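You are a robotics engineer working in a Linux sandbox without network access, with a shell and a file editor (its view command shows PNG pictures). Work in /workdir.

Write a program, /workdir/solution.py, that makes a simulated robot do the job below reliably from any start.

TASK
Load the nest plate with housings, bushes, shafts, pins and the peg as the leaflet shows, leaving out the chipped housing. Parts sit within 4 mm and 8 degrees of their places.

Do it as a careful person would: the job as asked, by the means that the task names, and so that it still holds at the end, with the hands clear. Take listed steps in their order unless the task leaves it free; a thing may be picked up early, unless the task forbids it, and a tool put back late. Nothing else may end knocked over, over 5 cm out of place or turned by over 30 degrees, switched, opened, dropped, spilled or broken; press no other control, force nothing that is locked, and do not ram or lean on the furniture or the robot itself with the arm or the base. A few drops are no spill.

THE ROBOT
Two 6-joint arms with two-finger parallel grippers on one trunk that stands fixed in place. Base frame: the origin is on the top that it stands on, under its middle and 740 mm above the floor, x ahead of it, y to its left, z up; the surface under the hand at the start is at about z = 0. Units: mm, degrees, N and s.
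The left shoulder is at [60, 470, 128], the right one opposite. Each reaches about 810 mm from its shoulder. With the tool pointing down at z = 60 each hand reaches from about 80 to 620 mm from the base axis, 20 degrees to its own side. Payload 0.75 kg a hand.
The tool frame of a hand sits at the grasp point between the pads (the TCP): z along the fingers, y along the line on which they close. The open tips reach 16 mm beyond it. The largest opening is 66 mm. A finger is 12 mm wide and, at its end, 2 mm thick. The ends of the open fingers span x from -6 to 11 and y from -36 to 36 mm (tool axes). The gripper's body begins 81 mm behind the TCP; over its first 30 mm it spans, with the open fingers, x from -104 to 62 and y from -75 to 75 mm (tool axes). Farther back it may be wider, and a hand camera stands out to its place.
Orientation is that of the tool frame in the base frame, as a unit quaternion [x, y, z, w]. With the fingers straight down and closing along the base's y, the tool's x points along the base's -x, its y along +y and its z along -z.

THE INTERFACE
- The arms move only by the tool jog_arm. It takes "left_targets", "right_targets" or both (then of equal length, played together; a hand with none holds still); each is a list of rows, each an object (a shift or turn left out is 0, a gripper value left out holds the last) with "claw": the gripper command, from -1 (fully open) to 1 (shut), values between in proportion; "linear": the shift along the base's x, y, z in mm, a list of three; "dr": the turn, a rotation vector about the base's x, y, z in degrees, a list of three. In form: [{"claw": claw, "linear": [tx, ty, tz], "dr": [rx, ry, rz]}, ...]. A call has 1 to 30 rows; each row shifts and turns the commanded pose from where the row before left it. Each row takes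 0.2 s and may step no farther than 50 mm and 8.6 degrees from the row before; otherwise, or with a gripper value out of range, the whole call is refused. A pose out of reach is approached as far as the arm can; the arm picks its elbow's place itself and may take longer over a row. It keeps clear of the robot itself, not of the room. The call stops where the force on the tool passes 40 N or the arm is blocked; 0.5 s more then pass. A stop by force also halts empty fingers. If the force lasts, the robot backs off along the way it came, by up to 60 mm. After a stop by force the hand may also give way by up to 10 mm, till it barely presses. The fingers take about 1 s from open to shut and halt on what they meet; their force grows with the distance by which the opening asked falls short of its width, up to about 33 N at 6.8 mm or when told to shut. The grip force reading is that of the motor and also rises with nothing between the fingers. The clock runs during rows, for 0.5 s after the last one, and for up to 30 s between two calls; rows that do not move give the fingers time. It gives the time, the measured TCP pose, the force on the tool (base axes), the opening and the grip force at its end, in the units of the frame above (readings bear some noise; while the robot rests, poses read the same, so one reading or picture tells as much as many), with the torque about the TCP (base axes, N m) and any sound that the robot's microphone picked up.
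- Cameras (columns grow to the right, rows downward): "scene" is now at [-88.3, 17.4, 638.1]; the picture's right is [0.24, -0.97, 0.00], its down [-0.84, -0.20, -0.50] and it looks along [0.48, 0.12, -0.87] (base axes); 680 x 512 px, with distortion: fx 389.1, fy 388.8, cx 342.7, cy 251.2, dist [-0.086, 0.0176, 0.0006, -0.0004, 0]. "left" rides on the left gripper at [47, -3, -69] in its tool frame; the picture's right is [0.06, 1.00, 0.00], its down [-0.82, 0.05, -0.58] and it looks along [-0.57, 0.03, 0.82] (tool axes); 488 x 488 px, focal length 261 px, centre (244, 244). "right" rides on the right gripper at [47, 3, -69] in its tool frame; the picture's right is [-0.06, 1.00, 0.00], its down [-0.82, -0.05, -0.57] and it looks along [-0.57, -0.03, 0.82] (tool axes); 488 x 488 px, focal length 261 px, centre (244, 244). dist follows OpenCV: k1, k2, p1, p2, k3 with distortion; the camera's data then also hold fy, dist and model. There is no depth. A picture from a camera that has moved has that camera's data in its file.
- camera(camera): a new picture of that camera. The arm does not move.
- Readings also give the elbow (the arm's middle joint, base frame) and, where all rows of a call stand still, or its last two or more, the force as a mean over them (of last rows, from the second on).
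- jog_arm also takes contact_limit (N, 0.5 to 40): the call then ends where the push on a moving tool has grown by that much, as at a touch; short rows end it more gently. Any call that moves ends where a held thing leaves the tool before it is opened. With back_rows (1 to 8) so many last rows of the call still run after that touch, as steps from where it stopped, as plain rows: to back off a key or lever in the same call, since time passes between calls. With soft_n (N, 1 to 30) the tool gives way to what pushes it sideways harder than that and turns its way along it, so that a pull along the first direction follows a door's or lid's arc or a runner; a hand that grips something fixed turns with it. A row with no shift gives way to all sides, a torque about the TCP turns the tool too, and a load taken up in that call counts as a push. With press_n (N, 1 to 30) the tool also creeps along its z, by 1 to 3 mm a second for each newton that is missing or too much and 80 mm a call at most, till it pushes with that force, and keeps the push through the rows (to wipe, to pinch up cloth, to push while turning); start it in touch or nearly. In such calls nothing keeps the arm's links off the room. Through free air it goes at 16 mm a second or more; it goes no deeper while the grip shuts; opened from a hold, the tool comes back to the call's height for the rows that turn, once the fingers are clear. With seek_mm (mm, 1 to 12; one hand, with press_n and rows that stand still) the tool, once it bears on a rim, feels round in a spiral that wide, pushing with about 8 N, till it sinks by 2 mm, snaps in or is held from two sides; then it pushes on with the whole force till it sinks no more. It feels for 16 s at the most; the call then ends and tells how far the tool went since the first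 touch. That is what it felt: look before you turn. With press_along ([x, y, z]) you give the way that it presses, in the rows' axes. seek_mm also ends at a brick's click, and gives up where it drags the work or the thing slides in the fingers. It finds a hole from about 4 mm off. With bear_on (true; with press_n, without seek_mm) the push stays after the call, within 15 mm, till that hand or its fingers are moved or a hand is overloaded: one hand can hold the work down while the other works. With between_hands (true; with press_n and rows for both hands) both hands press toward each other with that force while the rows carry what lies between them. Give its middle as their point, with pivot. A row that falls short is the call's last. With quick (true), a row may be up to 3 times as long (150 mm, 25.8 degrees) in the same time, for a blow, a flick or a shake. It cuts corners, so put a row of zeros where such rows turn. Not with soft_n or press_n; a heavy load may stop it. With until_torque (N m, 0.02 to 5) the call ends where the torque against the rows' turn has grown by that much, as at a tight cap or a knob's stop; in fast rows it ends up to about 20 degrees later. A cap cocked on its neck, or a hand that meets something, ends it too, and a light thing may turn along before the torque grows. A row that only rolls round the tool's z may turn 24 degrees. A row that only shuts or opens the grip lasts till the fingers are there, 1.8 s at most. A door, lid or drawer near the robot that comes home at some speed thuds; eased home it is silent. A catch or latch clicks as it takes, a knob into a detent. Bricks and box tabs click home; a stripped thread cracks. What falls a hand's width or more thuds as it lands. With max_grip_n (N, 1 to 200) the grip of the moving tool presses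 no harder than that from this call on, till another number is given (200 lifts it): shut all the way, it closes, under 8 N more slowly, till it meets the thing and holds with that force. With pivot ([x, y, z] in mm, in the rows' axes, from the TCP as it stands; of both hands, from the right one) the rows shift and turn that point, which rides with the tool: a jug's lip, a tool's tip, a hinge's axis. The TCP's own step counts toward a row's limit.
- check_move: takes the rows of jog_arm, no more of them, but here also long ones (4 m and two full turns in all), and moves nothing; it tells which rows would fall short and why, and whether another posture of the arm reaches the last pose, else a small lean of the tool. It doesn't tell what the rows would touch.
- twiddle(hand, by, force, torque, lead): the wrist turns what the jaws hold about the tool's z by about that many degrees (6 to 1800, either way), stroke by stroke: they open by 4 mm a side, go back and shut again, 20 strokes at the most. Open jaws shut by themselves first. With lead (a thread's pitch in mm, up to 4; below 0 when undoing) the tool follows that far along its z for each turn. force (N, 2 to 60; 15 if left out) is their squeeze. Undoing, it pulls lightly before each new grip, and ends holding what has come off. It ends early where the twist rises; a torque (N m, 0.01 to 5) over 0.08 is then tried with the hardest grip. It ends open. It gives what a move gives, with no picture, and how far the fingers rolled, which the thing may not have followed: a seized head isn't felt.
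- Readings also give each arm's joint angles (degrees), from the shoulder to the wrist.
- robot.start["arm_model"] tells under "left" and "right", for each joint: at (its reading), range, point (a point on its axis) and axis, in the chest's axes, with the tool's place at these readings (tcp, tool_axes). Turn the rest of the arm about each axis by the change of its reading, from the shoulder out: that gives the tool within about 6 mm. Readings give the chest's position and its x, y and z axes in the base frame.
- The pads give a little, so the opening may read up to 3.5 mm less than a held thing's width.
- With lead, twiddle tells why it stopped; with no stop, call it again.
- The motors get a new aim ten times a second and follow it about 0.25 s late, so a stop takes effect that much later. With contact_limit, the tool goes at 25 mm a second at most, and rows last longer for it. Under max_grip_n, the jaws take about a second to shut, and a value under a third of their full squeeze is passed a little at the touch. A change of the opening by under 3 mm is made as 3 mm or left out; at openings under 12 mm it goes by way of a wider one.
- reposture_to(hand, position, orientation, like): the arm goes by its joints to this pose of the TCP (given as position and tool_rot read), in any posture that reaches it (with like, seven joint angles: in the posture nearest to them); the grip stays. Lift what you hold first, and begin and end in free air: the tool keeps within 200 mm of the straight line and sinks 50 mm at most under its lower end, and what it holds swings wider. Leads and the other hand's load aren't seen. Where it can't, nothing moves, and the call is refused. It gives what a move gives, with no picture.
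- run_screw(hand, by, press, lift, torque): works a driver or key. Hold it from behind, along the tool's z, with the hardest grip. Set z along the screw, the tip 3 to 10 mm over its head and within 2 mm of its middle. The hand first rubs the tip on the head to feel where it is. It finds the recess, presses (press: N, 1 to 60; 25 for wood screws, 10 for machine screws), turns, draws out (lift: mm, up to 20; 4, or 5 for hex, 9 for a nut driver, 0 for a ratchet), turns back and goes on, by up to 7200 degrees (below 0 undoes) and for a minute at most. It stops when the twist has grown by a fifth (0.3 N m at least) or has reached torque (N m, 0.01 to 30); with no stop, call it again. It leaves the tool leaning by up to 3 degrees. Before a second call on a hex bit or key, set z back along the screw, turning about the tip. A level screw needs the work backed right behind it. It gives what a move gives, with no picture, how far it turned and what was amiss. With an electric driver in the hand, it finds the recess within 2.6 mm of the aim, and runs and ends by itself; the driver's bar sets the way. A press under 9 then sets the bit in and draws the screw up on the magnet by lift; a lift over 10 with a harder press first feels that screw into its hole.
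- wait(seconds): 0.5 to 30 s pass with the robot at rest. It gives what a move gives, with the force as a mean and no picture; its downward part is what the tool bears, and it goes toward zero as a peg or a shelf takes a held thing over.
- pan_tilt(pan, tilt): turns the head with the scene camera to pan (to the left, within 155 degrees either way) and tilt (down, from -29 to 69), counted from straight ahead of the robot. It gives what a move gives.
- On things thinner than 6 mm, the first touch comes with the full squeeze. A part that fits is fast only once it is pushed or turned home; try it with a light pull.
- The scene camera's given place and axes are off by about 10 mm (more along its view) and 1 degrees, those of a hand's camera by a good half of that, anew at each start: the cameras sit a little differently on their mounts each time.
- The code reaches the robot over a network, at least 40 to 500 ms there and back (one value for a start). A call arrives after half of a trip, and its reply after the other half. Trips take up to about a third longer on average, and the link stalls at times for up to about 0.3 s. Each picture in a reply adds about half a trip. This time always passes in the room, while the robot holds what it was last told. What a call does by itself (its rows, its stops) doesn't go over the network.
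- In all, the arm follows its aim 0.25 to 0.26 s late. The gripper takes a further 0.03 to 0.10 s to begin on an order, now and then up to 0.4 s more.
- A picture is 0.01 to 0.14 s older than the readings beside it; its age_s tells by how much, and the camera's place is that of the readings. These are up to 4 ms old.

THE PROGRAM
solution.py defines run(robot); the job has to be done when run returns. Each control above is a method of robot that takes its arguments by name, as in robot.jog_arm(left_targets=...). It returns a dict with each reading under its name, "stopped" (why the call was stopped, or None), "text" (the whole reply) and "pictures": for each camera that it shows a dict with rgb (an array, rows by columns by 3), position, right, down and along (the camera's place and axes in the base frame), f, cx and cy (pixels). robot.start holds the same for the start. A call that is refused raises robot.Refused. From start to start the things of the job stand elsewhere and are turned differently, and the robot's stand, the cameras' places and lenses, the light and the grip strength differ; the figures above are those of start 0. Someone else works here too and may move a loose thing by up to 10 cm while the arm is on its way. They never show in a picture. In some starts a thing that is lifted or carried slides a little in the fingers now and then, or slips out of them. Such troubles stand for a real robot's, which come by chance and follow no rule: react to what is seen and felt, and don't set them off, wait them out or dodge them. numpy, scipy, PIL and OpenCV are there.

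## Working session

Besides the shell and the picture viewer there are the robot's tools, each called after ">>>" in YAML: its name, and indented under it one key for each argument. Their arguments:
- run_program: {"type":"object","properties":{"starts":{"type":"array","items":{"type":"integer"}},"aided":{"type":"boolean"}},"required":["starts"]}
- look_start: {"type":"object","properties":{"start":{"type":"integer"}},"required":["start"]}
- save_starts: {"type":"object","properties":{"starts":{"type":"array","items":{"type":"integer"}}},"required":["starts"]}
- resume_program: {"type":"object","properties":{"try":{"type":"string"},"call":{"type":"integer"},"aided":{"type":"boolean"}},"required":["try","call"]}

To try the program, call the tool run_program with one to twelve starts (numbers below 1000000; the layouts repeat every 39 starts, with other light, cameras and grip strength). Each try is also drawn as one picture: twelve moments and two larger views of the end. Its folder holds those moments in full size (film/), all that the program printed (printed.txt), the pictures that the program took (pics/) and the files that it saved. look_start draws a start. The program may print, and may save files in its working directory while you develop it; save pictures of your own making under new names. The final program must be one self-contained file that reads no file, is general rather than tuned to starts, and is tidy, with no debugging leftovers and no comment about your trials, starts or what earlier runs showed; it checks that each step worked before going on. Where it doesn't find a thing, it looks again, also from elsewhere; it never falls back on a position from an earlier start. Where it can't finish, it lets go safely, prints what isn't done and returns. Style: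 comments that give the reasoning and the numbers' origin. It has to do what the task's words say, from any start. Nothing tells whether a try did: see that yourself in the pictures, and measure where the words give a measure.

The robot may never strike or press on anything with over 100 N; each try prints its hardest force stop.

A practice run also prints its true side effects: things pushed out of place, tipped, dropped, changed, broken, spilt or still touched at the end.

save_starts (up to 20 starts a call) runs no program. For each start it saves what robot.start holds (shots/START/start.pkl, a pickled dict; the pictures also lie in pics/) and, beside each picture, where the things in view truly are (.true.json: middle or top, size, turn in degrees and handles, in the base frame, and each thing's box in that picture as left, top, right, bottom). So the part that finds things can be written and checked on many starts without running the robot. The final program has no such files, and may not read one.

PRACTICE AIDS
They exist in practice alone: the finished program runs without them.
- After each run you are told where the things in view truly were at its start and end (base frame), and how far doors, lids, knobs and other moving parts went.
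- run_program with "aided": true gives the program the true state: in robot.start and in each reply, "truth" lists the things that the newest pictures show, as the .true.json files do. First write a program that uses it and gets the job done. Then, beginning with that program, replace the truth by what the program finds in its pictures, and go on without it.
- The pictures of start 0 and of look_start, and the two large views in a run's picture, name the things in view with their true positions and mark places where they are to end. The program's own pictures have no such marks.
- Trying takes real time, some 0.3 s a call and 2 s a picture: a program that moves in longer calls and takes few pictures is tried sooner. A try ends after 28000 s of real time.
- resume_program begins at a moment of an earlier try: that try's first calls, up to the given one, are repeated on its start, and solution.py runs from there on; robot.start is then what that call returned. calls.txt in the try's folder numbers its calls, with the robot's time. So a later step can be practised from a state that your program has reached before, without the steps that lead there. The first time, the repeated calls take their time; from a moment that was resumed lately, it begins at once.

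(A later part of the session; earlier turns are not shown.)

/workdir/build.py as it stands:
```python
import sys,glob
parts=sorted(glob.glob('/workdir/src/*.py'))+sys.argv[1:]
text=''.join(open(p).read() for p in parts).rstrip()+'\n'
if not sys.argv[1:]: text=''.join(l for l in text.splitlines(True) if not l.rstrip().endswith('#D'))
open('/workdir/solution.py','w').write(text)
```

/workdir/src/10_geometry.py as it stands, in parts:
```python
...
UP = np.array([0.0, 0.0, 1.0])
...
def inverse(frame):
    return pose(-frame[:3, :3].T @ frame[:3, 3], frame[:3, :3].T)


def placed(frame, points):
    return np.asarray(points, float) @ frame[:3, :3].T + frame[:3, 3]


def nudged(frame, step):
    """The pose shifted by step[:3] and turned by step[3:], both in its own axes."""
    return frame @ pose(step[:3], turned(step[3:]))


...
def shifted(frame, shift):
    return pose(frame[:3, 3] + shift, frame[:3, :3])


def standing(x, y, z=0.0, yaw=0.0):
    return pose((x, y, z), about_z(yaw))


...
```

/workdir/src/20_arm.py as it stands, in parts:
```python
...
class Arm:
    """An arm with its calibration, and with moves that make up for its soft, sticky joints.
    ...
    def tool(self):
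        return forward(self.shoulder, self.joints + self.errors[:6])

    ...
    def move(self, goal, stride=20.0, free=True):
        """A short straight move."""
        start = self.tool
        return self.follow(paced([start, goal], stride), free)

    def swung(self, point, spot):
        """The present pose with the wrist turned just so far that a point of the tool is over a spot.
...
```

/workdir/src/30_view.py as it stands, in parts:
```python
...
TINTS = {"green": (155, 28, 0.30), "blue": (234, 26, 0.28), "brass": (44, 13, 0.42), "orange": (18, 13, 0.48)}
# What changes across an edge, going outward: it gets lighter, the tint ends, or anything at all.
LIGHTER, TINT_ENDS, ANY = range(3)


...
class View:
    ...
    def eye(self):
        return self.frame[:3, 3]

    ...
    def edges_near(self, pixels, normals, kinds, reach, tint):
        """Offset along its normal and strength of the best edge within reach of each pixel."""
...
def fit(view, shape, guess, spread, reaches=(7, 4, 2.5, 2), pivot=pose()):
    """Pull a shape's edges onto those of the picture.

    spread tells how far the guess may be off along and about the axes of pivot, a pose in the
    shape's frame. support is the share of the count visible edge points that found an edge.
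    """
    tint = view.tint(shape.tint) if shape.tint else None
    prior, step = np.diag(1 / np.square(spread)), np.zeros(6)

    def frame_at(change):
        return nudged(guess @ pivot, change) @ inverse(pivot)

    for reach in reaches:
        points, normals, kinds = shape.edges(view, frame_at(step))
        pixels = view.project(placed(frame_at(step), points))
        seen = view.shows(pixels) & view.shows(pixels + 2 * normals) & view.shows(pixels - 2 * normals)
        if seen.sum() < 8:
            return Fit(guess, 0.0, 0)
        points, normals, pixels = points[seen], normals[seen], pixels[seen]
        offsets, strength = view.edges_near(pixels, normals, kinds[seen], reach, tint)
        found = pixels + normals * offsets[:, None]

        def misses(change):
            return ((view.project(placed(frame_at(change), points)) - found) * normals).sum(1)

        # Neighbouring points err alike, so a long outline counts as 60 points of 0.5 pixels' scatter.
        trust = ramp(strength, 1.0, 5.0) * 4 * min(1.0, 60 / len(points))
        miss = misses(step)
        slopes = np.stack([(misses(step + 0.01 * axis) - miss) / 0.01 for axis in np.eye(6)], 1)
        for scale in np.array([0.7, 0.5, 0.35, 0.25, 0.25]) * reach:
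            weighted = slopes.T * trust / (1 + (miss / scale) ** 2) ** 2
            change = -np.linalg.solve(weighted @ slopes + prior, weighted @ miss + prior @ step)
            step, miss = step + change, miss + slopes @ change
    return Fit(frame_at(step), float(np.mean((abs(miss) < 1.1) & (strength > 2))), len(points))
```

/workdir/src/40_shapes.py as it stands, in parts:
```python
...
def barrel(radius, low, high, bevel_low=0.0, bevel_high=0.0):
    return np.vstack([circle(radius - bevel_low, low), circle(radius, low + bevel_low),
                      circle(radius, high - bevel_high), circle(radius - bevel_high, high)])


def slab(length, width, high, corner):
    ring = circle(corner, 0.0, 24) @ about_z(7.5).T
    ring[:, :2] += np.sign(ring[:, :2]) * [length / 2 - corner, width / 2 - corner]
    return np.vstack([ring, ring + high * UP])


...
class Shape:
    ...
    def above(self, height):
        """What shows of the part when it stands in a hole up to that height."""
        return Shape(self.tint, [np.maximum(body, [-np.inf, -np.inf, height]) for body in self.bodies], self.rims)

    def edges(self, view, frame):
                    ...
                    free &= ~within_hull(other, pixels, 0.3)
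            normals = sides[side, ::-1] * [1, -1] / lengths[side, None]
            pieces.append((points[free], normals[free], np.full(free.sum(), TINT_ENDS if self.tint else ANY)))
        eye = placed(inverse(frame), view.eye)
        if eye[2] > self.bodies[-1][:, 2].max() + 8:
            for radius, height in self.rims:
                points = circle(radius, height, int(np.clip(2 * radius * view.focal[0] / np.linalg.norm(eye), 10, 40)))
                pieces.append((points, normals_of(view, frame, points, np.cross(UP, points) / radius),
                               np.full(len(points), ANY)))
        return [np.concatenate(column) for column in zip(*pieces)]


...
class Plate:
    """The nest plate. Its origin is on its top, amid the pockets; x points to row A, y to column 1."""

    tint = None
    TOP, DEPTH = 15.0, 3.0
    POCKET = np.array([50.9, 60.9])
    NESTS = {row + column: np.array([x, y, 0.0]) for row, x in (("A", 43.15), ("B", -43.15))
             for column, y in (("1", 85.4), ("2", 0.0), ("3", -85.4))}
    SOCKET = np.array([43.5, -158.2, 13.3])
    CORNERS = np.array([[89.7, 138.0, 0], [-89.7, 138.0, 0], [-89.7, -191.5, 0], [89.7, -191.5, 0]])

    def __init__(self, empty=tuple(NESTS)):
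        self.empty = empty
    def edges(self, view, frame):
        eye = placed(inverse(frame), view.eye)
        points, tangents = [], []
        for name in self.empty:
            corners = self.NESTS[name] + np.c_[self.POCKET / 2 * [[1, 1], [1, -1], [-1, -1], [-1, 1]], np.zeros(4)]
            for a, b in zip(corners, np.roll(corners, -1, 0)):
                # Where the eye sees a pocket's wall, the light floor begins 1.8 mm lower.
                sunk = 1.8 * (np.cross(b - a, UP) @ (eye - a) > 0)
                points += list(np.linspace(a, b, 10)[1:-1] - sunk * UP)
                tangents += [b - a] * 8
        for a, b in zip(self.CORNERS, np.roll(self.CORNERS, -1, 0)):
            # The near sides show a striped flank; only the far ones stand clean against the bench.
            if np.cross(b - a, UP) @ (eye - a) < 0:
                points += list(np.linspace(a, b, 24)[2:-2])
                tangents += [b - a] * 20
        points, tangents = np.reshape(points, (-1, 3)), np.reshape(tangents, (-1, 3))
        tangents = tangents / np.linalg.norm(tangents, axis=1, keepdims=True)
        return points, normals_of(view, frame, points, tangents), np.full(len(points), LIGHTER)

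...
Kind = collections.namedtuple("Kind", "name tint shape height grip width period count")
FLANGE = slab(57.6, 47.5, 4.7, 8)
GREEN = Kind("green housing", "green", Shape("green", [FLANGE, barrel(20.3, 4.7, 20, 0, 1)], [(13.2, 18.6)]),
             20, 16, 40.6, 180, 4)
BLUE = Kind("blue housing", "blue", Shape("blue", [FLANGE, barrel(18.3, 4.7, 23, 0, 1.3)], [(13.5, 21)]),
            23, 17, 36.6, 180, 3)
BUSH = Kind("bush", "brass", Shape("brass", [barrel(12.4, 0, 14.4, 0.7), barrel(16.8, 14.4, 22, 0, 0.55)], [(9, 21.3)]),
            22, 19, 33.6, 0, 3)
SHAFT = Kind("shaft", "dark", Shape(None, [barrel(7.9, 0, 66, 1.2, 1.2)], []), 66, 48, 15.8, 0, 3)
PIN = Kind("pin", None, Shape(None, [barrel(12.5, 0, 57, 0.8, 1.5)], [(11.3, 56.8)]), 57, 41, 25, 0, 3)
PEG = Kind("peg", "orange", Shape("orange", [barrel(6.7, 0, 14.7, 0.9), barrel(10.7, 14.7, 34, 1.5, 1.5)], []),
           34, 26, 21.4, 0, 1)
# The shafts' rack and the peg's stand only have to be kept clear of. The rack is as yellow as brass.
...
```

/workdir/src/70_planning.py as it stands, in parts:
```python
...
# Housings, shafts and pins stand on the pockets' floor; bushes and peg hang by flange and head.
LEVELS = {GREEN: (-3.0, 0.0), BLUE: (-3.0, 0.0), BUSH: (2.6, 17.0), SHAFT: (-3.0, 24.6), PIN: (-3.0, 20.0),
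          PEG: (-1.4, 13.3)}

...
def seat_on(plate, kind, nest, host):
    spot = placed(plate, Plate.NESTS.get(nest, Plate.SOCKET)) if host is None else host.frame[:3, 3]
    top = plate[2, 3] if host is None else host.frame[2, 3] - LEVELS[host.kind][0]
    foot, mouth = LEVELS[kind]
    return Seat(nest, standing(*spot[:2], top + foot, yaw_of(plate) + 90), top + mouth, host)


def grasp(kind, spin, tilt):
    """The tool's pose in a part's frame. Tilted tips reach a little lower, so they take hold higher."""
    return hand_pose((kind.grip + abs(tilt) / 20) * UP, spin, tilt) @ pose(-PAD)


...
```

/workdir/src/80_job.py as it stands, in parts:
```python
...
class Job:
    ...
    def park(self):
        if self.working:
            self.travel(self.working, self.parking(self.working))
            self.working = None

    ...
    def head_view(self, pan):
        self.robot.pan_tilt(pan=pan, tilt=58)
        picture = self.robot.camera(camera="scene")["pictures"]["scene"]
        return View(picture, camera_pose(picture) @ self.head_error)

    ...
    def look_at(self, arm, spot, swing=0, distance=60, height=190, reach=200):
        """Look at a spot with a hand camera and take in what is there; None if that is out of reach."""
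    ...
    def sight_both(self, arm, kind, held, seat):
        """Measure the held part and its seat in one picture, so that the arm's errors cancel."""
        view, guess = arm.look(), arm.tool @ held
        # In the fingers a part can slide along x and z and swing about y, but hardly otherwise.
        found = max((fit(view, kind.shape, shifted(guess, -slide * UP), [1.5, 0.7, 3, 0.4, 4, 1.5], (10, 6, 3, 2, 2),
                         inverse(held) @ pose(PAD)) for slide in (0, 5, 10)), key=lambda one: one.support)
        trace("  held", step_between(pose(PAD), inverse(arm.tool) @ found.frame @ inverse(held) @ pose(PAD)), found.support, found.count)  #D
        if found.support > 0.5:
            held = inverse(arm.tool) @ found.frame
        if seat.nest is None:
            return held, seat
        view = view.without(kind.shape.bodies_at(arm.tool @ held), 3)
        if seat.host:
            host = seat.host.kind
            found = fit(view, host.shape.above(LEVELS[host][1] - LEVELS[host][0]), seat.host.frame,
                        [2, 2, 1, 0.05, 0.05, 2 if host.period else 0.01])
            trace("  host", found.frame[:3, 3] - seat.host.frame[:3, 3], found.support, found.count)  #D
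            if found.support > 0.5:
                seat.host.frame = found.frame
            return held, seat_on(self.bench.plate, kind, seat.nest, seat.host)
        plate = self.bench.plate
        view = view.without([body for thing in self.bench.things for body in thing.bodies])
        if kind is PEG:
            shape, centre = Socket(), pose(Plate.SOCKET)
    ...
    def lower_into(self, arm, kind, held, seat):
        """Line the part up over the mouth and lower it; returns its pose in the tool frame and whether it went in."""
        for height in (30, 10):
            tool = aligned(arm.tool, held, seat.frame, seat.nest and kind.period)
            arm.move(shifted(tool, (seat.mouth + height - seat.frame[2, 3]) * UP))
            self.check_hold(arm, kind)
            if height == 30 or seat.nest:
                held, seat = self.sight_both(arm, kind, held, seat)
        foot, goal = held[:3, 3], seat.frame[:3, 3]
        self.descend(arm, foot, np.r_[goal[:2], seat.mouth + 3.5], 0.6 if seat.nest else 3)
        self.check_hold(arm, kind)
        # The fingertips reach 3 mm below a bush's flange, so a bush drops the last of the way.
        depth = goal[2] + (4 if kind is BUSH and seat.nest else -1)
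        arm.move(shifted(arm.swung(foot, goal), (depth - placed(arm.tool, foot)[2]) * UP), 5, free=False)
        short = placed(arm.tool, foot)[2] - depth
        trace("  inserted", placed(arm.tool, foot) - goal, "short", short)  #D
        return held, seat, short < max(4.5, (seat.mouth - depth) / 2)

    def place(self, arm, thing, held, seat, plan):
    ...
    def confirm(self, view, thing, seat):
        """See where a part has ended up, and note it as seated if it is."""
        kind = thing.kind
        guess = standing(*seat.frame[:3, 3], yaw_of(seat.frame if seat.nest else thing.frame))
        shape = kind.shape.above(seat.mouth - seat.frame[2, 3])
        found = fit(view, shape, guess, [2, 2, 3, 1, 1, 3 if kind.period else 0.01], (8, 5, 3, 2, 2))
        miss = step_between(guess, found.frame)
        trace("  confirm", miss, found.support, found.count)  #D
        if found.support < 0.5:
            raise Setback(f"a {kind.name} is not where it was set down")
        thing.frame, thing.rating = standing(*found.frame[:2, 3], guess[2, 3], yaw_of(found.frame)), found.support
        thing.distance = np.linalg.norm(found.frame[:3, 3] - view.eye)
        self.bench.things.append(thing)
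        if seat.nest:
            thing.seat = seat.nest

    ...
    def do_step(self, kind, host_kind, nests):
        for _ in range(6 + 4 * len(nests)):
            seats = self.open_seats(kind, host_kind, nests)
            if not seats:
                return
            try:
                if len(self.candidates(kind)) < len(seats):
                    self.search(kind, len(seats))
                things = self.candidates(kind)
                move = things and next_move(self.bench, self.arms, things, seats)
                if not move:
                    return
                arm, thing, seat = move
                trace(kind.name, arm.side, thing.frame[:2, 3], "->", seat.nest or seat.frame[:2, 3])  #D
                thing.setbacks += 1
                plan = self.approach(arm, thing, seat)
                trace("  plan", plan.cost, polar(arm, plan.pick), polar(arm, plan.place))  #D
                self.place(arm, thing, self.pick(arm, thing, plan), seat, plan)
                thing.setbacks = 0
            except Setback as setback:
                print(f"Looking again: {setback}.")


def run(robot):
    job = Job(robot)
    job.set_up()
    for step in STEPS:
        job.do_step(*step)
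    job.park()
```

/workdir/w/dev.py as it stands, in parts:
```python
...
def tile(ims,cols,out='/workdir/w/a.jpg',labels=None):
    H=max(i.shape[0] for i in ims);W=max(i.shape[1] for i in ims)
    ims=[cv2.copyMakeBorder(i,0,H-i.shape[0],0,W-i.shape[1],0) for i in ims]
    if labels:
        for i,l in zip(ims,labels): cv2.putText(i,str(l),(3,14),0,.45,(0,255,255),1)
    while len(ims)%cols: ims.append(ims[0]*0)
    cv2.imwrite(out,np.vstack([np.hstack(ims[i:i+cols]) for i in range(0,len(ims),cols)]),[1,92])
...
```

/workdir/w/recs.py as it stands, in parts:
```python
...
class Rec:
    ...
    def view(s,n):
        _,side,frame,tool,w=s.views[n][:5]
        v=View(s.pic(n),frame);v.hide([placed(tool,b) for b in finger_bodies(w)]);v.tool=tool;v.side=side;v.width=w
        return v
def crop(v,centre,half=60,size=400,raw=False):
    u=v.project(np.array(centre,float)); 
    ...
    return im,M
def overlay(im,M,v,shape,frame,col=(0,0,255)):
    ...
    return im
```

```bash
cd /workdir && python3 - <<'E'
import re
def sub(f,a,b,n=1):
    s=open(f).read(); assert a in s,(f,a); open(f,'w').write(s.replace(a,b) if n==0 else s.replace(a,b,n))
f='src/30_view.py'
sub(f,'''# What changes across an edge, going outward: it gets lighter, the tint ends, or anything at all.
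LIGHTER, TINT_ENDS, ANY = range(3)''','''# What changes across an edge, going outward: it gets lighter, the tint ends, or anything at all.
# A rim lies within the outline, and may change in any way.
LIGHTER, TINT_ENDS, ANY, RIM = range(4)''')
sub(f,'''    prior, step = np.diag(1 / np.square(spread)), np.zeros(6)

    def frame_at(change):
        return nudged(guess @ pivot, change) @ inverse(pivot)
''','''    # Blur and glare swell or shrink an outline by some 0.5 pixels. Fitted too, that isn't taken for depth.
    prior, step = np.diag(1 / np.square(np.r_[spread, 0.5])), np.zeros(7)

    def frame_at(change):
        return nudged(guess @ pivot, change[:6]) @ inverse(pivot)
''')
sub(f,'''        points, normals, pixels = points[seen], normals[seen], pixels[seen]
        offsets, strength = view.edges_near(pixels, normals, kinds[seen], reach, tint)''','''        points, normals, pixels, kinds = points[seen], normals[seen], pixels[seen], kinds[seen]
        offsets, strength = view.edges_near(pixels, normals, kinds, reach, tint)''')
sub(f,'''- found) * normals).sum(1)
''','''- found) * normals).sum(1) + change[6] * (kinds != RIM)
''')
sub(f,"for axis in np.eye(6)], 1)\n        for scale","for axis in np.eye(7)], 1)\n        for scale")
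f='src/40_shapes.py'
sub(f,"np.full(len(points), ANY)))\n        return","np.full(len(points), RIM)))\n        return")
sub(f,"TOP, DEPTH = 15.0, 3.0","TOP, DEPTH = 16.0, 1.8")
sub(f,"sunk = 1.8 * (","sunk = self.DEPTH * (")
sub(f,"the light floor begins 1.8 mm lower.","the light floor begins at the wall's foot.")
sub(f,"FLANGE = slab(57.6, 47.5, 4.7, 8)","FLANGE = slab(57.8, 47.8, 4.7, 8)")
sub(f,"barrel(16.8, 14.4, 22, 0, 0.55)], [(9, 21.3)]),\n            22, 19, 33.6","barrel(17, 14.4, 22, 0, 0.55)], [(9, 21.3)]),\n            22, 19, 34")
sub(f,"barrel(7.9, 0, 66, 1.2, 1.2)], []), 66, 48, 15.8","barrel(8, 0, 66, 1.2, 1.2)], []), 66, 48, 16")
sub(f,"barrel(10.7, 14.7, 34, 1.5, 1.5)], []),\n           34, 26, 21.4","barrel(10.9, 14.7, 34, 1.5, 1.5)], []),\n           34, 26, 21.8")
f='src/70_planning.py'
sub(f,'''LEVELS = {GREEN: (-3.0, 0.0), BLUE: (-3.0, 0.0), BUSH: (2.6, 17.0), SHAFT: (-3.0, 24.6), PIN: (-3.0, 20.0),
          PEG: (-1.4, 13.3)}''','''LEVELS = {GREEN: (-1.8, 0.0), BLUE: (-1.8, 0.0), BUSH: (3.8, 18.2), SHAFT: (-1.8, 25.8), PIN: (-1.8, 21.2),
          PEG: (2.0, 13.3)}''')
sub(f,'''def grasp(kind''','''def seated_shape(kind):
    """What shows of a seated part. A bush's flank mirrors its housing, so only its top looks like brass."""
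    foot, mouth = LEVELS[kind]
    return kind.shape.above(kind.height - 0.6 if kind is BUSH else mouth - foot)


def grasp(kind''')
E
cat > w/t4.py <<'E'
exec(open('/workdir/w/recs.py').read())
R=Rec('009')
ims=[];L=[]
for n,c in ((308,[372,-3]),(559,[372,-3]),(561,[372,-3]),(563,[372,-3]),(277,[370,168.5]),(612,[370,168.5]),(614,[370,168.5]),(616,[370,168.5])):
    v=R.view(n)
    if n>400:
        pass
    g=fit(v,seated_shape(GREEN),standing(*c,13.2,90),[2,2,1,.05,.05,2])
    b=fit(v,seated_shape(BUSH),standing(*g.frame[:2,3],g.frame[2,3]+5.6,90),[1.5,1.5,.5,.05,.05,.01])
    print(n,g.frame[:3,3],g.support,b.frame[:3,3],b.support,b.count)
    im,M=crop(v,[*c,40],60,320);overlay(im,M,v,seated_shape(BUSH),b.frame);overlay(im,M,v,seated_shape(GREEN),g.frame,(255,0,255));ims.append(im);L.append(n)
tile(ims,4,labels=L)
E
python3 w/t4.py
```

```text
308 [371.91  -4.43  13.66] 0.6644295302013423 [372.26  -4.5   19.24] 0.78125 96
559 [372.95  -3.25  13.16] 0.7410071942446043 [372.66  -4.03  18.75] 0.9166666666666666 84
561 [372.62  -3.2   12.87] 0.6689655172413793 [372.21  -4.05  18.45] 0.6477272727272727 88
563 [372.59  -3.43  12.95] 0.6216216216216216 [372.35  -4.31  18.48] 0.6808510638297872 94
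277 [370.96 169.34  13.29] 0.678082191780822 [370.48 169.17  18.97] 0.7954545454545454 88
612 [370.51 169.39  13.52] 0.5916666666666667 [370.22 169.11  19.18] 0.8133333333333334 75
614 [370.89 169.59  13.73] 0.640625 [370.24 169.51  19.32] 0.7125 80
616 [370.9 169.5  13.8] 0.6492537313432836 [370.18 169.35  19.41] 0.6941176470588235 85
```

View /workdir/w/a.jpg

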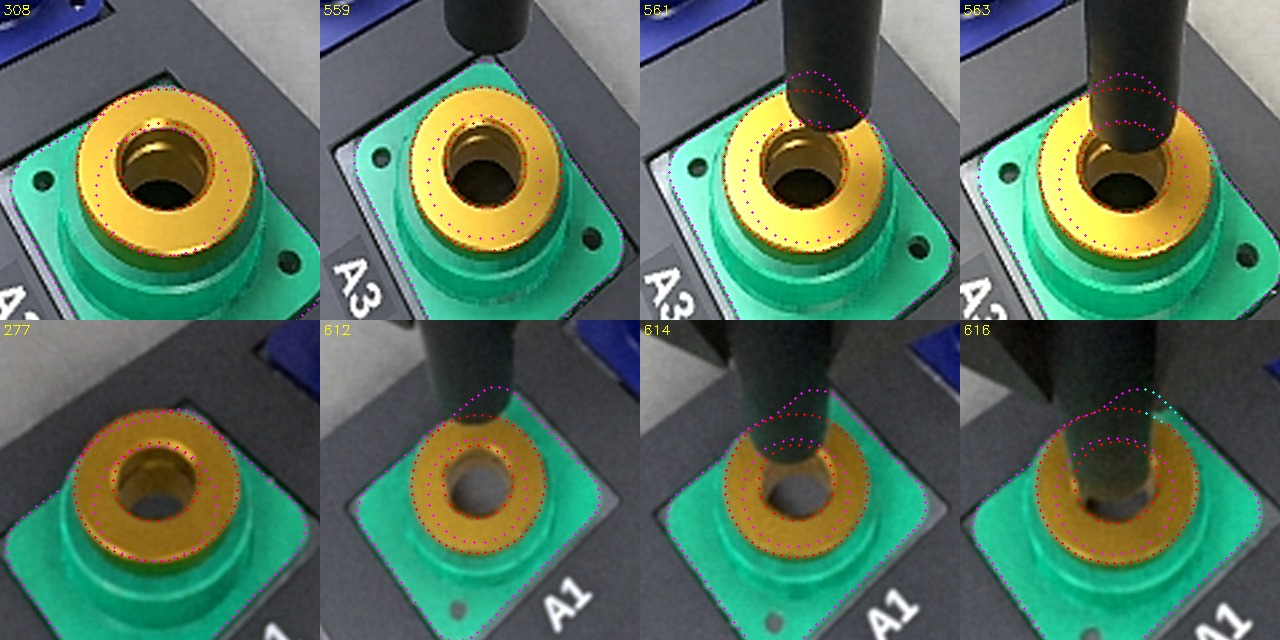

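```bash
cd /workdir && python3 - <<'E'
def sub(f,a,b,n=1):
    s=open(f).read(); assert a in s,(f,a); open(f,'w').write(s.replace(a,b) if n==0 else s.replace(a,b,n))
f='src/70_planning.py'
sub(f,'''    top = plate[2, 3] if host is None else host.frame[2, 3] - LEVELS[host.kind][0]
''','''    top = plate[2, 3] if host is None else host.frame[2, 3] - LEVELS[host.kind][0]
''')
f='src/80_job.py'
sub(f,"[1.5, 0.7, 3, 0.4, 4, 1.5]","[1, 0.7, 3, 0.4, 4, 1.5]")
sub(f,'''            found = fit(view, host.shape.above(LEVELS[host][1] - LEVELS[host][0]), seat.host.frame,
''','''            seat.host.frame[2, 3] = Plate.TOP + LEVELS[host][0]
            found = fit(view, seated_shape(host), seat.host.frame,
''')
sub(f,'''        arm.move(shifted(arm.swung(foot, goal), (depth - placed(arm.tool, foot)[2]) * UP), 5, free=False)
        short = placed(arm.tool, foot)[2] - depth
        trace("  inserted", placed(arm.tool, foot) - goal, "short", short)  #D
        return held, seat, short < max(4.5, (seat.mouth - depth) / 2)
''','''        for level in sorted({max(depth, seat.mouth - 8), depth}, reverse=True):
            arm.move(shifted(arm.swung(foot, goal), (level - placed(arm.tool, foot)[2]) * UP), 5, free=False)
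            short = placed(arm.tool, foot)[2] - level
            trace("  inserted", placed(arm.tool, foot) - goal, "short", short)  #D
            if short > 5:
                return held, seat, False
        return held, seat, True
''')
sub(f,"        shape = kind.shape.above(seat.mouth - seat.frame[2, 3])\n","        shape = seated_shape(kind) if seat.nest else kind.shape\n")
sub(f,'''            except Setback as setback:
                print(f"Looking again: {setback}.")
''','''            except Setback as setback:
                print(f"Looking again: {setback}.")
                if "left the tool" in str(setback) or "slipped" in str(setback):  #D
                    self.look_at(arm, arm.tool[:3, 3])  #D
                    self.park()  #D
                    self.head_view(0)  #D
                    if len(nests) == 1:  #D
                        return  #D
                    nests = nests[:-1]  #D
''')
E
cat > w/rec.py <<'E'
import pickle, time, traceback
_N=[0];_LOG=[];_OUT=[]
_print=print
def trace(*a):
    _OUT.append(' '.join([f'[{_N[0]}]']+[np.array2string(np.asarray(x),precision=1,suppress_small=True) if isinstance(x,np.ndarray) else (f'{x:.2f}' if isinstance(x,float) else str(x)) for x in a]))
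def print(*a):
    trace('PRINT',*a)
    if 'chipped' not in str(a): _print(f'[{_N[0]}]',*[str(x)[:110] for x in a])
class _Rec:
    def __init__(s,r): s.r=r;s.start=r.start;s.Refused=r.Refused
    def __getattr__(s,n):
        def call(**k):
            _N[0]+=1;r=getattr(s.r,n)(**k);d=dict(r)
            if d.get('pictures'): d['pictures']={c:dict(p,rgb=cv2.imencode('.png',p['rgb'])[1]) for c,p in d['pictures'].items()}
            _LOG.append((n,k,d))
            if r.get('stopped') or 'out of reach' in r['text'] or 'sound' in r['text']: trace('!!',n,r.get('stopped'),[l[:150] for l in r['text'].split('\n') if 'reach' in l or 'sound' in l])
            return r
        return call
_run=run
_look=Arm.look;_VIEWS=[]
def _l(self):
    v=_look(self);_VIEWS.append((_N[0],self.side,v.frame,self.tool,self.width,self.errors));return v
Arm.look=_l
def run(robot):
    t0=time.time()
    try: _run(_Rec(robot))
    except Exception: _print(traceback.format_exc()[-700:]);trace(traceback.format_exc())
    trace('real',time.time()-t0,'cpu',time.process_time())
    open('trace.txt','w').write('\n'.join(_OUT)+'\n')
    pickle.dump((dict(robot.start),_LOG,_VIEWS),open('rec.pkl','wb'))
E
python3 build.py w/rec.py; df -h /workdir | tail -1; du -sh runs/009*
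```

```text
/dev/vda        252G  2.4G   79G   3% /
192M	runs/009_start3
```

>>> run_program:
  starts: [5,6,7,8,9,10]
  aided: true

```text
start 5: the program ran to its end; ended at 784 s after 497 calls; force stops 0; side effects: none; picture: runs/010_start5/film.png
truly, at the start (base frame, mm): printed housing middle [323.0, 174.0, 10.0], turned 76.0 degrees; printed housing middle [555.0, 332.0, 12.0], turned -47.0 degrees; flanged bush middle [283.0, -259.0, 11.0], turned -12.0 degrees; steel shaft middle [295.0, -361.0, 38.0], turned -94.0 degrees; thick pin middle [377.0, -279.0, 29.0], turned -155.0 degrees; printed housing middle [415.0, 346.0, 10.0], turned -165.0 degrees; printed housing middle [327.0, 445.0, 12.0], turned 62.0 degrees; flanged bush middle [524.0, -502.0, 11.0], turned 10.0 degrees; steel shaft middle [291.0, -417.0, 38.0], turned -94.0 degrees; thick pin middle [98.0, -291.0, 29.0], turned -80.0 degrees; printed housing middle [208.0, 431.0, 10.0], turned -83.0 degrees; printed housing middle [137.0, 269.0, 12.0], turned -112.0 degrees; flanged bush middle [494.0, -240.0, 11.0], turned -17.0 degrees; steel shaft middle [287.0, -472.0, 38.0], turned -94.0 degrees; thick pin middle [657.0, -393.0, 29.0], turned -150.0 degrees; ready peg middle [453.0, 19.0, 17.0], turned 43.0 degrees
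truly, at the end (base frame, mm): printed housing middle [367.0, -108.0, 24.0], turned 90.0 degrees; printed housing middle [283.0, -107.0, 26.0], turned -90.0 degrees; flanged bush middle [281.0, -22.0, 31.0], turned 4.0 degrees; steel shaft middle [373.0, 71.0, 68.0], turned -60.0 degrees; thick pin middle [283.0, 60.0, 43.0], turned -112.0 degrees; printed housing middle [281.0, -22.0, 24.0], turned 90.0 degrees; printed housing middle [283.0, 61.0, 26.0], turned 90.0 degrees; flanged bush middle [368.0, -108.0, 31.0], turned 74.0 degrees; steel shaft middle [281.0, -22.0, 47.0], turned -35.0 degrees; thick pin middle [284.0, -107.0, 43.0], turned -97.0 degrees; printed housing middle [367.0, 61.0, 24.0], turned -90.0 degrees; printed housing middle [369.0, -24.0, 26.0], turned -90.0 degrees; flanged bush middle [367.0, 61.0, 31.0], turned 27.0 degrees; steel shaft middle [367.0, -108.0, 47.0], turned -40.0 degrees; thick pin middle [370.0, -25.0, 43.0], turned -106.0 degrees; ready peg middle [368.0, -182.0, 35.0], turned 31.0 degrees
[137] Looking again: a blue housing has gone from under the hand.

start 6: the program ran to its end; ended at 778 s after 450 calls; force stops 0; side effects: none; picture: runs/010_start6/film.png
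truly, at the start (base frame, mm): printed housing middle [355.0, 381.0, 10.0], turned -165.0 degrees; printed housing middle [250.0, 553.0, 12.0], turned 88.0 degrees; flanged bush middle [474.0, -38.0, 11.0], turned 139.0 degrees; steel shaft middle [290.0, -212.0, 38.0], turned -95.0 degrees; thick pin middle [401.0, -192.0, 29.0], turned 8.0 degrees; printed housing middle [376.0, 529.0, 10.0], turned 63.0 degrees; printed housing middle [464.0, 106.0, 12.0], turned 176.0 degrees; flanged bush middle [63.0, -121.0, 11.0], turned -121.0 degrees; steel shaft middle [285.0, -268.0, 38.0], turned -95.0 degrees; thick pin middle [116.0, -65.0, 29.0], turned 118.0 degrees; printed housing middle [532.0, 423.0, 10.0], turned 157.0 degrees; printed housing middle [178.0, 233.0, 12.0], turned 124.0 degrees; flanged bush middle [526.0, -144.0, 11.0], turned -98.0 degrees; steel shaft middle [280.0, -324.0, 38.0], turned -95.0 degrees; thick pin middle [194.0, -73.0, 29.0], turned 163.0 degrees; ready peg middle [315.0, -435.0, 17.0], turned -43.0 degrees
truly, at the end (base frame, mm): printed housing middle [283.0, 76.0, 24.0], turned 90.0 degrees; printed housing middle [282.0, 161.0, 26.0], turned 90.0 degrees; flanged bush middle [367.0, 161.0, 31.0], turned 140.0 degrees; steel shaft middle [367.0, 161.0, 47.0], turned -36.0 degrees; thick pin middle [282.0, -10.0, 43.0], turned 22.0 degrees; printed housing middle [367.0, 161.0, 24.0], turned 90.0 degrees; printed housing middle [368.0, 76.0, 26.0], turned -90.0 degrees; flanged bush middle [282.0, 75.0, 31.0], turned -136.0 degrees; steel shaft middle [282.0, 75.0, 47.0], turned -65.0 degrees; thick pin middle [281.0, 161.0, 43.0], turned 133.0 degrees; printed housing middle [368.0, -9.0, 24.0], turned 90.0 degrees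; printed housing middle [282.0, -9.0, 26.0], turned 90.0 degrees; flanged bush middle [368.0, -10.0, 31.0], turned -112.0 degrees; steel shaft middle [368.0, -10.0, 47.0], turned -65.0 degrees; thick pin middle [367.0, 75.0, 43.0], turned -168.0 degrees; ready peg middle [368.0, -82.0, 35.0], turned 0.0 degrees

start 7: the program ran to its end; ended at 982 s after 616 calls; force stops 0; side effects: none; picture: runs/010_start7/film.png
truly, at the start (base frame, mm): printed housing middle [129.0, 38.0, 10.0], turned -161.0 degrees; printed housing middle [81.0, 255.0, 12.0], turned -55.0 degrees; flanged bush middle [396.0, -230.0, 11.0], turned 54.0 degrees; steel shaft middle [219.0, -272.0, 38.0], turned -92.0 degrees; thick pin middle [113.0, -322.0, 29.0], turned -88.0 degrees; printed housing middle [273.0, 408.0, 10.0], turned -28.0 degrees; printed housing middle [456.0, 517.0, 12.0], turned -3.0 degrees; flanged bush middle [332.0, -465.0, 11.0], turned 41.0 degrees; steel shaft middle [217.0, -327.0, 38.0], turned -92.0 degrees; thick pin middle [434.0, -147.0, 29.0], turned -62.0 degrees; printed housing middle [431.0, 390.0, 10.0], turned 16.0 degrees; printed housing middle [168.0, 296.0, 12.0], turned 90.0 degrees; flanged bush middle [356.0, -353.0, 11.0], turned 164.0 degrees; steel shaft middle [214.0, -383.0, 38.0], turned -92.0 degrees; thick pin middle [125.0, -112.0, 29.0], turned 111.0 degrees; ready peg middle [385.0, 10.0, 17.0], turned -171.0 degrees
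truly, at the end (base frame, mm): printed housing middle [318.0, -59.0, 24.0], turned -90.0 degrees; printed housing middle [231.0, 111.0, 26.0], turned -90.0 degrees; flanged bush middle [233.0, 25.0, 31.0], turned 87.0 degrees; steel shaft middle [219.0, -271.0, 38.0], turned -92.0 degrees; thick pin middle [233.0, -57.0, 43.0], turned -86.0 degrees; printed housing middle [233.0, 26.0, 24.0], turned -90.0 degrees; printed housing middle [233.0, -58.0, 26.0], turned -90.0 degrees; flanged bush middle [318.0, -60.0, 31.0], turned 100.0 degrees; steel shaft middle [318.0, -60.0, 47.0], turned -84.0 degrees; thick pin middle [317.0, 27.0, 43.0], turned -46.0 degrees; printed housing middle [317.0, 111.0, 24.0], turned -90.0 degrees; printed housing middle [317.0, 26.0, 26.0], turned 90.0 degrees; flanged bush middle [304.0, -86.0, 33.0], turned 165.0 degrees; steel shaft middle [233.0, 25.0, 47.0], turned -47.0 degrees; thick pin middle [231.0, 110.0, 43.0], turned 141.0 degrees; ready peg middle [318.0, -132.0, 35.0], turned -143.0 degrees
[115] Looking again: a blue housing has gone from under the hand.
[207] Looking again: a bush is not where it was set down.

start 8: the program ran to its end; ended at 1416 s after 749 calls; force stops 0; side effects: none; picture: runs/010_start8/film.png
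truly, at the start (base frame, mm): printed housing middle [96.0, 97.0, 10.0], turned -179.0 degrees; printed housing middle [142.0, 613.0, 12.0], turned 97.0 degrees; flanged bush middle [105.0, -41.0, 11.0], turned 45.0 degrees; steel shaft middle [198.0, -149.0, 38.0], turned -89.0 degrees; thick pin middle [536.0, -74.0, 29.0], turned -101.0 degrees; printed housing middle [285.0, 505.0, 10.0], turned 26.0 degrees; printed housing middle [566.0, 526.0, 12.0], turned -31.0 degrees; flanged bush middle [174.0, -42.0, 11.0], turned 109.0 degrees; steel shaft middle [200.0, -205.0, 38.0], turned -89.0 degrees; thick pin middle [362.0, -225.0, 29.0], turned 18.0 degrees; printed housing middle [194.0, 384.0, 10.0], turned 133.0 degrees; printed housing middle [59.0, 245.0, 12.0], turned -142.0 degrees; flanged bush middle [316.0, -359.0, 11.0], turned -163.0 degrees; steel shaft middle [201.0, -261.0, 38.0], turned -89.0 degrees; thick pin middle [441.0, -252.0, 29.0], turned 101.0 degrees; ready peg middle [446.0, 117.0, 17.0], turned 126.0 degrees
truly, at the end (base frame, mm): printed housing middle [319.0, 262.0, 24.0], turned -90.0 degrees; printed housing middle [233.0, 91.0, 26.0], turned -90.0 degrees; flanged bush middle [196.0, 205.0, 33.0], turned 69.0 degrees; steel shaft middle [103.0, 146.0, 8.0], turned -114.0 degrees; thick pin middle [536.0, -74.0, 29.0], turned -101.0 degrees; printed housing middle [231.0, 176.0, 24.0], turned -90.0 degrees; printed housing middle [316.0, 177.0, 28.0], turned -92.0 degrees; flanged bush middle [231.0, 176.0, 31.0], turned 146.0 degrees; steel shaft middle [231.0, 176.0, 47.0], turned -57.0 degrees; thick pin middle [234.0, 261.0, 43.0], turned 124.0 degrees; printed housing middle [319.0, 93.0, 24.0], turned 90.0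 degrees; printed housing middle [233.0, 261.0, 26.0], turned -90.0 degrees; flanged bush middle [320.0, 93.0, 31.0], turned -103.0 degrees; steel shaft middle [319.0, 93.0, 47.0], turned -88.0 degrees; thick pin middle [234.0, 91.0, 43.0], turned 153.0 degrees; ready peg middle [318.0, 17.0, 35.0], turned 109.0 degrees
[164] Looking again: a blue housing slipped out of the fingers.
[252] Looking again: a bush is not where it was set down.
[550] Looking again: a shaft is not where it was set down.

start 9: the program ran to its end; ended at 852 s after 419 calls; force stops 0; side effects: none; picture: runs/010_start9/film.png
truly, at the start (base frame, mm): printed housing middle [210.0, 387.0, 10.0], turned -125.0 degrees; printed housing middle [228.0, 532.0, 12.0], turned 70.0 degrees; flanged bush middle [194.0, -357.0, 11.0], turned -45.0 degrees; steel shaft middle [212.0, -159.0, 38.0], turned -88.0 degrees; thick pin middle [79.0, -141.0, 29.0], turned -96.0 degrees; printed housing middle [356.0, 503.0, 10.0], turned -92.0 degrees; printed housing middle [369.0, 615.0, 12.0], turned -15.0 degrees; flanged bush middle [131.0, 40.0, 11.0], turned 144.0 degrees; steel shaft middle [214.0, -215.0, 38.0], turned -88.0 degrees; thick pin middle [404.0, -128.0, 29.0], turned -107.0 degrees; printed housing middle [460.0, 487.0, 10.0], turned 163.0 degrees; printed housing middle [410.0, 60.0, 12.0], turned -27.0 degrees; flanged bush middle [138.0, -78.0, 11.0], turned -34.0 degrees; steel shaft middle [216.0, -271.0, 38.0], turned -88.0 degrees; thick pin middle [360.0, -388.0, 29.0], turned 124.0 degrees; ready peg middle [340.0, -141.0, 17.0], turned -18.0 degrees
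truly, at the end (base frame, mm): printed housing middle [319.0, 43.0, 24.0], turned -90.0 degrees; printed housing middle [233.0, 43.0, 26.0], turned -90.0 degrees; flanged bush middle [319.0, 42.0, 31.0], turned 74.0 degrees; steel shaft middle [319.0, 212.0, 47.0], turned -57.0 degrees; thick pin middle [232.0, 212.0, 43.0], turned -35.0 degrees; printed housing middle [318.0, 212.0, 24.0], turned -90.0 degrees; printed housing middle [319.0, 128.0, 26.0], turned -90.0 degrees; flanged bush middle [319.0, 212.0, 31.0], turned -150.0 degrees; steel shaft middle [319.0, 43.0, 47.0], turned -87.0 degrees; thick pin middle [319.0, 128.0, 43.0], turned -76.0 degrees; printed housing middle [232.0, 128.0, 24.0], turned 90.0 degrees; printed housing middle [232.0, 213.0, 26.0], turned -90.0 degrees; flanged bush middle [232.0, 128.0, 31.0], turned 11.0 degrees; steel shaft middle [232.0, 129.0, 47.0], turned -58.0 degrees; thick pin middle [233.0, 43.0, 43.0], turned -176.0 degrees; ready peg middle [318.0, -32.0, 35.0], turned -3.0 degrees

start 10: the program ran to its end; ended at 1047 s after 519 calls; force stops 0; side effects: none; picture: runs/010_start10/film.png
truly, at the start (base frame, mm): printed housing middle [267.0, 373.0, 10.0], turned 166.0 degrees; printed housing middle [317.0, 521.0, 12.0], turned -110.0 degrees; flanged bush middle [460.0, 95.0, 11.0], turned -51.0 degrees; steel shaft middle [294.0, -152.0, 38.0], turned -65.0 degrees; thick pin middle [189.0, 111.0, 29.0], turned -153.0 degrees; printed housing middle [595.0, 507.0, 10.0], turned 11.0 degrees; printed housing middle [398.0, 535.0, 12.0], turned -1.0 degrees; flanged bush middle [167.0, -192.0, 11.0], turned 161.0 degrees; steel shaft middle [317.0, -202.0, 38.0], turned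 -65.0 degrees; thick pin middle [508.0, -349.0, 29.0], turned 144.0 degrees; printed housing middle [499.0, 552.0, 10.0], turned 63.0 degrees; printed housing middle [568.0, 424.0, 12.0], turned 26.0 degrees; flanged bush middle [624.0, -149.0, 11.0], turned -28.0 degrees; steel shaft middle [341.0, -253.0, 38.0], turned -65.0 degrees; thick pin middle [201.0, -98.0, 29.0], turned -73.0 degrees; ready peg middle [559.0, -180.0, 17.0], turned 41.0 degrees
truly, at the end (base frame, mm): printed housing middle [283.0, 176.0, 24.0], turned 90.0 degrees; printed housing middle [283.0, 261.0, 26.0], turned -90.0 degrees; flanged bush middle [283.0, 175.0, 31.0], turned -61.0 degrees; steel shaft middle [368.0, 262.0, 47.0], turned -4.0 degrees; thick pin middle [283.0, 262.0, 43.0], turned -122.0 degrees; printed housing middle [367.0, 92.0, 24.0], turned -90.0 degrees; printed housing middle [283.0, 92.0, 26.0], turned -90.0 degrees; flanged bush middle [367.0, 262.0, 31.0], turned -154.0 degrees; steel shaft middle [367.0, 92.0, 47.0], turned -36.0 degrees; thick pin middle [284.0, 93.0, 43.0], turned -155.0 degrees; printed housing middle [367.0, 262.0, 24.0], turned 90.0 degrees; printed housing middle [369.0, 176.0, 26.0], turned 90.0 degrees; flanged bush middle [367.0, 92.0, 31.0], turned 2.0 degrees; steel shaft middle [283.0, 175.0, 47.0], turned -20.0 degrees; thick pin middle [369.0, 175.0, 43.0], turned -42.0 degrees; ready peg middle [368.0, 18.0, 35.0], turned 72.0 degrees
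```

```bash
cd /workdir; for s in 5 6 7 8 9 10; do echo "== $s"; grep -E "!!|PRINT|real" runs/010_start$s/trace.txt | grep -v chipped | cut -c1-210; done; echo; grep -E "inserted" runs/010_start*/trace.txt | awk '$NF>5' | cut -c10-
```

```text
== 5
[137] PRINT Looking again: a blue housing has gone from under the hand.
[497] real 975.05 cpu 31.01
== 6
[450] real 948.38 cpu 33.48
== 7
[115] PRINT Looking again: a blue housing has gone from under the hand.
[207] PRINT Looking again: a bush is not where it was set down.
[616] real 1192.88 cpu 58.34
== 8
[164] !! jog_arm stopped in row 5 (left hand): the held thing left the tool; the commanded pose is now the measured one []
[164] PRINT Looking again: a blue housing slipped out of the fingers.
[252] PRINT Looking again: a bush is not where it was set down.
[550] PRINT Looking again: a shaft is not where it was set down.
[749] real 1675.85 cpu 71.86
== 9
[419] real 1003.84 cpu 30.64
== 10
[519] real 1180.39 cpu 32.60

start10/trace.txt:[196]   inserted [ 3.5 -4.8 13.6] short 7.23
start10/trace.txt:[285]   inserted [ 3.4  3.8 28.3] short 8.71
start10/trace.txt:[410]   inserted [-0.4 -0.3  4.5] short 5.49
start10/trace.txt:[493]   inserted [ 0.3  0.5 10.4] short 7.05
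start10/trace.txt:[502]   inserted [ 1.   1.4 11.7] short 8.43
start10/trace.txt:[508]   inserted [ 0.8  0.7 10.6] short 7.29
start10/trace.txt:[514]   inserted [ 0.2  0.2 10.6] short 7.33
start5/trace.txt:[276]   inserted [ 0.8  3.9 28.4] short 8.76
start5/trace.txt:[282]   inserted [ 0.1  0.9 26.9] short 7.26
start5/trace.txt:[310]   inserted [ 1.7  2.2 26.3] short 6.75
start5/trace.txt:[316]   inserted [ 1.5  1.5 26. ] short 6.38
start5/trace.txt:[351]   inserted [ 4.  10.7 19.8] short 20.81
start5/trace.txt:[359]   inserted [1.4 3.5 4.5] short 5.52
start5/trace.txt:[369]   inserted [2.2 4.3 5.8] short 6.84
start5/trace.txt:[376]   inserted [ 4.4  8.3 17.4] short 18.37
start5/trace.txt:[400]   inserted [ 2.7  3.4 28. ] short 13.05
start5/trace.txt:[482]   inserted [ 1.9  1.9 10.7] short 7.41
start7/trace.txt:[283]   inserted [ 0.9  1.1 17.1] short 10.73
start7/trace.txt:[290]   inserted [ 0.6  0.4 15.7] short 9.35
start7/trace.txt:[298]   inserted [ 1.3  1.1 17.1] short 10.66
start7/trace.txt:[307]   inserted [ 0.8  0.7 16.1] short 9.73
start7/trace.txt:[472]   inserted [ 6.4 10.7 15.1] short 16.08
start7/trace.txt:[501]   inserted [ 1.2  4.  29.5] short 9.95
start7/trace.txt:[604]   inserted [ 0.   0.6 11.3] short 7.99
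start8/trace.txt:[329]   inserted [ 3.5 -6.2  9.9] short 5.90
start8/trace.txt:[336]   inserted [ 1.5 -2.6  9.8] short 5.77
start8/trace.txt:[345]   inserted [ 1.6 -2.5  9.6] short 5.64
start8/trace.txt:[354]   inserted [ 1.5 -2.4 10.1] short 6.05
start8/trace.txt:[639]   inserted [-0.5  2.5  4.1] short 5.05
start8/trace.txt:[644]   inserted [0.6 0.1 4.3] short 5.25
start8/trace.txt:[649]   inserted [-0.3  0.7  4.1] short 5.14
start8/trace.txt:[654]   inserted [0.1 1.5 4. ] short 5.05
start8/trace.txt:[679]   inserted [ 0.2 -0.6  4.8] short 5.81
start8/trace.txt:[688]   inserted [-0.6 -0.2  4.2] short 5.18
start8/trace.txt:[698]   inserted [-0.4  0.3  4.2] short 5.18
start8/trace.txt:[708]   inserted [-0.3 -0.1  4.5] short 5.51
start8/trace.txt:[730]   inserted [-0.2 -0.6 11.2] short 7.86
start8/trace.txt:[736]   inserted [-0.3  0.1 11.2] short 7.92
```

```bash
cd /workdir && awk -F'[][]' '$2>=255 && $2<=385' runs/010_start5/trace.txt | cut -c1-130
```

```text
[255]   confirm [ 1.1 -1.2 -1.4  0.1 -1.3  0. ] 0.79 111
[255] shaft right [ 295.5 -421.5] -> B2
[258]   plan 0.10 [234.3  13.   62.4 -13.   -0. ] [501.7  64.   70.2  -4.5   0. ]
[260]   close look [-0.8  1.3  1.6] 0.85
[261]   descend 1 [-0.2 -0.9 -1. ]
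[262]   grasp miss [ 0.4 -0.9  0.1]
[263]   width 14.80
[267]   held [-0.6 -0.2  0.1  0.5 -0.9 -0. ] 0.98 46
[267]   host [0.3 0.4 0.2] 0.96 57
[269]   held [-1.2  0.1  2.3  0.1  3.2  0.1] 0.86 49
[269]   host [ 0.2  0.4 -0.2] 0.90 49
[271]   held [ 0.8  0.6 -0.1 -0.8  1.6  0.5] 0.84 51
[271]   host [-0.3 -0.8 -0.5] 0.83 48
[275]   descend 3 [ 1.2 -0.6  2.1]
[276]   inserted [ 0.8  3.9 28.4] short 8.76
[278]   held [-0.5 -0.7 -0.9  0.3 -1.6 -0.1] 0.98 49
[278]   host [ 0.1 -0.3 -0.4] 0.70 61
[280]   held [-1.2  0.1  2.5  0.3  6.9 -0.3] 0.93 56
[280]   host [-0.   0.4 -0.4] 0.85 48
[281]   descend 1 [-0.2 -0.3  1.8]
[282]   inserted [ 0.1  0.9 26.9] short 7.26
[284]   held [ 0.   0.   0.1 -0.3 -5.8  0.5] 1.00 48
[284]   host [ 0.2  0.  -0.3] 0.67 69
[286]   held [-0.   0.  -0.1 -0.   0.4  0. ] 0.98 48
[286]   host [-0.  -0.4 -0.5] 0.74 58
[287]   descend 1 [0.2 0.5 0.5]
[288]   inserted [-0.3  0.4 20.4] short 0.80
[289]   inserted [-0.5  1.  -1. ] short -0.01
[293]   confirm [-2.2  2.1  2.1  1.8  2.2 -0. ] 0.90 58
[293] shaft right [ 279.7 -471.4] -> A3
[295]   plan 0.03 [223.5  -0.5  62.7   0.5  -0. ] [475.4  50.   70.    9.5   0. ]
[297]   close look [-0.3  0.   1. ] 0.80
[298]   descend 1 [-0.3  0.1 -0.3]
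[299]   grasp miss [-0.2  0.3 -0.4]
[300]   width 14.80
[304]   held [-1.3 -0.1  1.7 -0.2 -0.3 -0.1] 0.98 43
[304]   host [ 0.1 -0.   0.2] 1.00 54
[306]   held [-0.8 -0.   1.3  0.   0.6 -0.1] 1.00 44
[306]   host [-0.  -0.1 -0.2] 0.96 54
[308]   held [ 0.2  0.2  0.4 -0.6  2.8  0.1] 0.81 48
[308]   host [-0.2  0.3 -0.4] 1.00 46
[309]   descend 1 [-0.3 -0.   0.1]
[310]   inserted [ 1.7  2.2 26.3] short 6.75
[312]   held [-0.4 -0.2 -0.7  0.6 -0.3 -0.2] 0.96 47
[312]   host [ 0.1 -0.1 -0. ] 0.98 58
[314]   held [ 0.   0.3  0.8 -0.6  4.6  0.7] 0.85 54
[314]   host [ 0.2 -0.2 -0.6] 0.85 47
[315]   descend 1 [0.4 0.4 0.2]
[316]   inserted [ 1.5  1.5 26. ] short 6.38
[318]   held [-0.9 -0.2  0.   0.2  2.1 -0.5] 0.75 55
[318]   host [ 0.3  0.3 -0.1] 1.00 59
[320]   held [ 0.  -0.   0.2  0.1 -2.6 -0.3] 0.86 51
[320]   host [-0.2 -0.  -0. ] 0.91 66
[324]   descend 3 [0.1 0.9 2.7]
[325]   inserted [-0.4  0.1 18.9] short -0.69
[326]   inserted [0.7 1.1 1.5] short 2.54
[330]   confirm [-2.3  1.3  0.3  1.2  1.7  0. ] 0.87 60
[330] shaft right [ 288.8 -361.6] -> A1
[332]   plan 5.67 [249.8  25.4  66.3   4.6  30. ] [612.   60.   73.5  -0.5  30. ]
[334]   close look [ 0.3  0.3 -0.4] 0.84
[335]   descend 1 [ 0.9 -1.  -0. ]
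[336]   grasp miss [ 0.8 -1.  -0.2]
[337]   width 15.20
[341]   held [-0.7 -0.1  2.2 -0.  -1.3  0. ] 0.96 76
[341]   host [ 0.2 -0.2  0. ] 0.83 77
[343]   held [-0.5 -0.   0.7 -0.   0.5  0.1] 0.97 77
[343]   host [-0.3 -0.4 -0.3] 0.81 86
[345]   held [ 2.9  0.   7.8 -0.   2.4  0.1] 0.81 85
[345]   host [ 0.1  0.2 -0.3] 0.90 60
[349]   descend 3 [-0.6  0.3  5.8]
[350]   inserted [-1.1  2.5 22.7] short 3.15
[351]   inserted [ 4.  10.7 19.8] short 20.81
[353]   held [-0.5  0.  -1.  -0.  -1.7  0.4] 0.95 84
[353]   host [ 0.3 -0.1 -0.1] 0.81 78
[355]   held [-0.3  0.   1.   0.   0.3 -0.2] 0.93 84
[355]   host [ 0.  -0.1 -0.4] 0.84 74
[357]   descend 2 [-0.4  0.1  0.2]
[358]   inserted [-0.7  1.  22.1] short 2.49
[359]   inserted [1.4 3.5 4.5] short 5.52
[361]   held [ 0.1 -0.  -0.1 -0.  -1.1  0.4] 0.98 84
[361]   host [-2.4 -0.  -0.2] 0.81 83
[363]   held [-0.2  0.1  0.8  0.   0.1 -0.3] 0.92 84
[363]   host [-0.4 -0.3 -0.4] 0.87 68
[367]   descend 3 [ 0.  -0.8  0.7]
[368]   inserted [-0.4 -0.1 19.6] short 0.01
[369]   inserted [2.2 4.3 5.8] short 6.84
[371]   held [ 0.3 -0.1 -0.  -0.  -1.4  0.2] 0.94 83
[371]   host [-0.2 -0.4 -0.1] 0.82 91
[373]   held [-0.1  0.   0.3  0.   0.1 -0.2] 0.92 83
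[373]   host [ 0.4  0.6 -0.1] 0.84 73
[374]   descend 1 [ 0.4 -0.3 -1.4]
[375]   inserted [-0.8 -0.  19.8] short 0.20
[376]   inserted [ 4.4  8.3 17.4] short 18.37
[380]   confirm [ 0.1 -0.5 -3.3 -0.7  0.2  0. ] 0.50 74
[380] pin right [  94.2 -285.9] -> B3
[382]   plan 0.03 [187.6  79.4  49.4  -4.4  -0. ] [428.   59.2  64.1   0.3   0. ]
[384]   close look [-0.1  0.1  0.7] 0.81
[385]   descend 1 [ 0.   0.2 -0.1]
```

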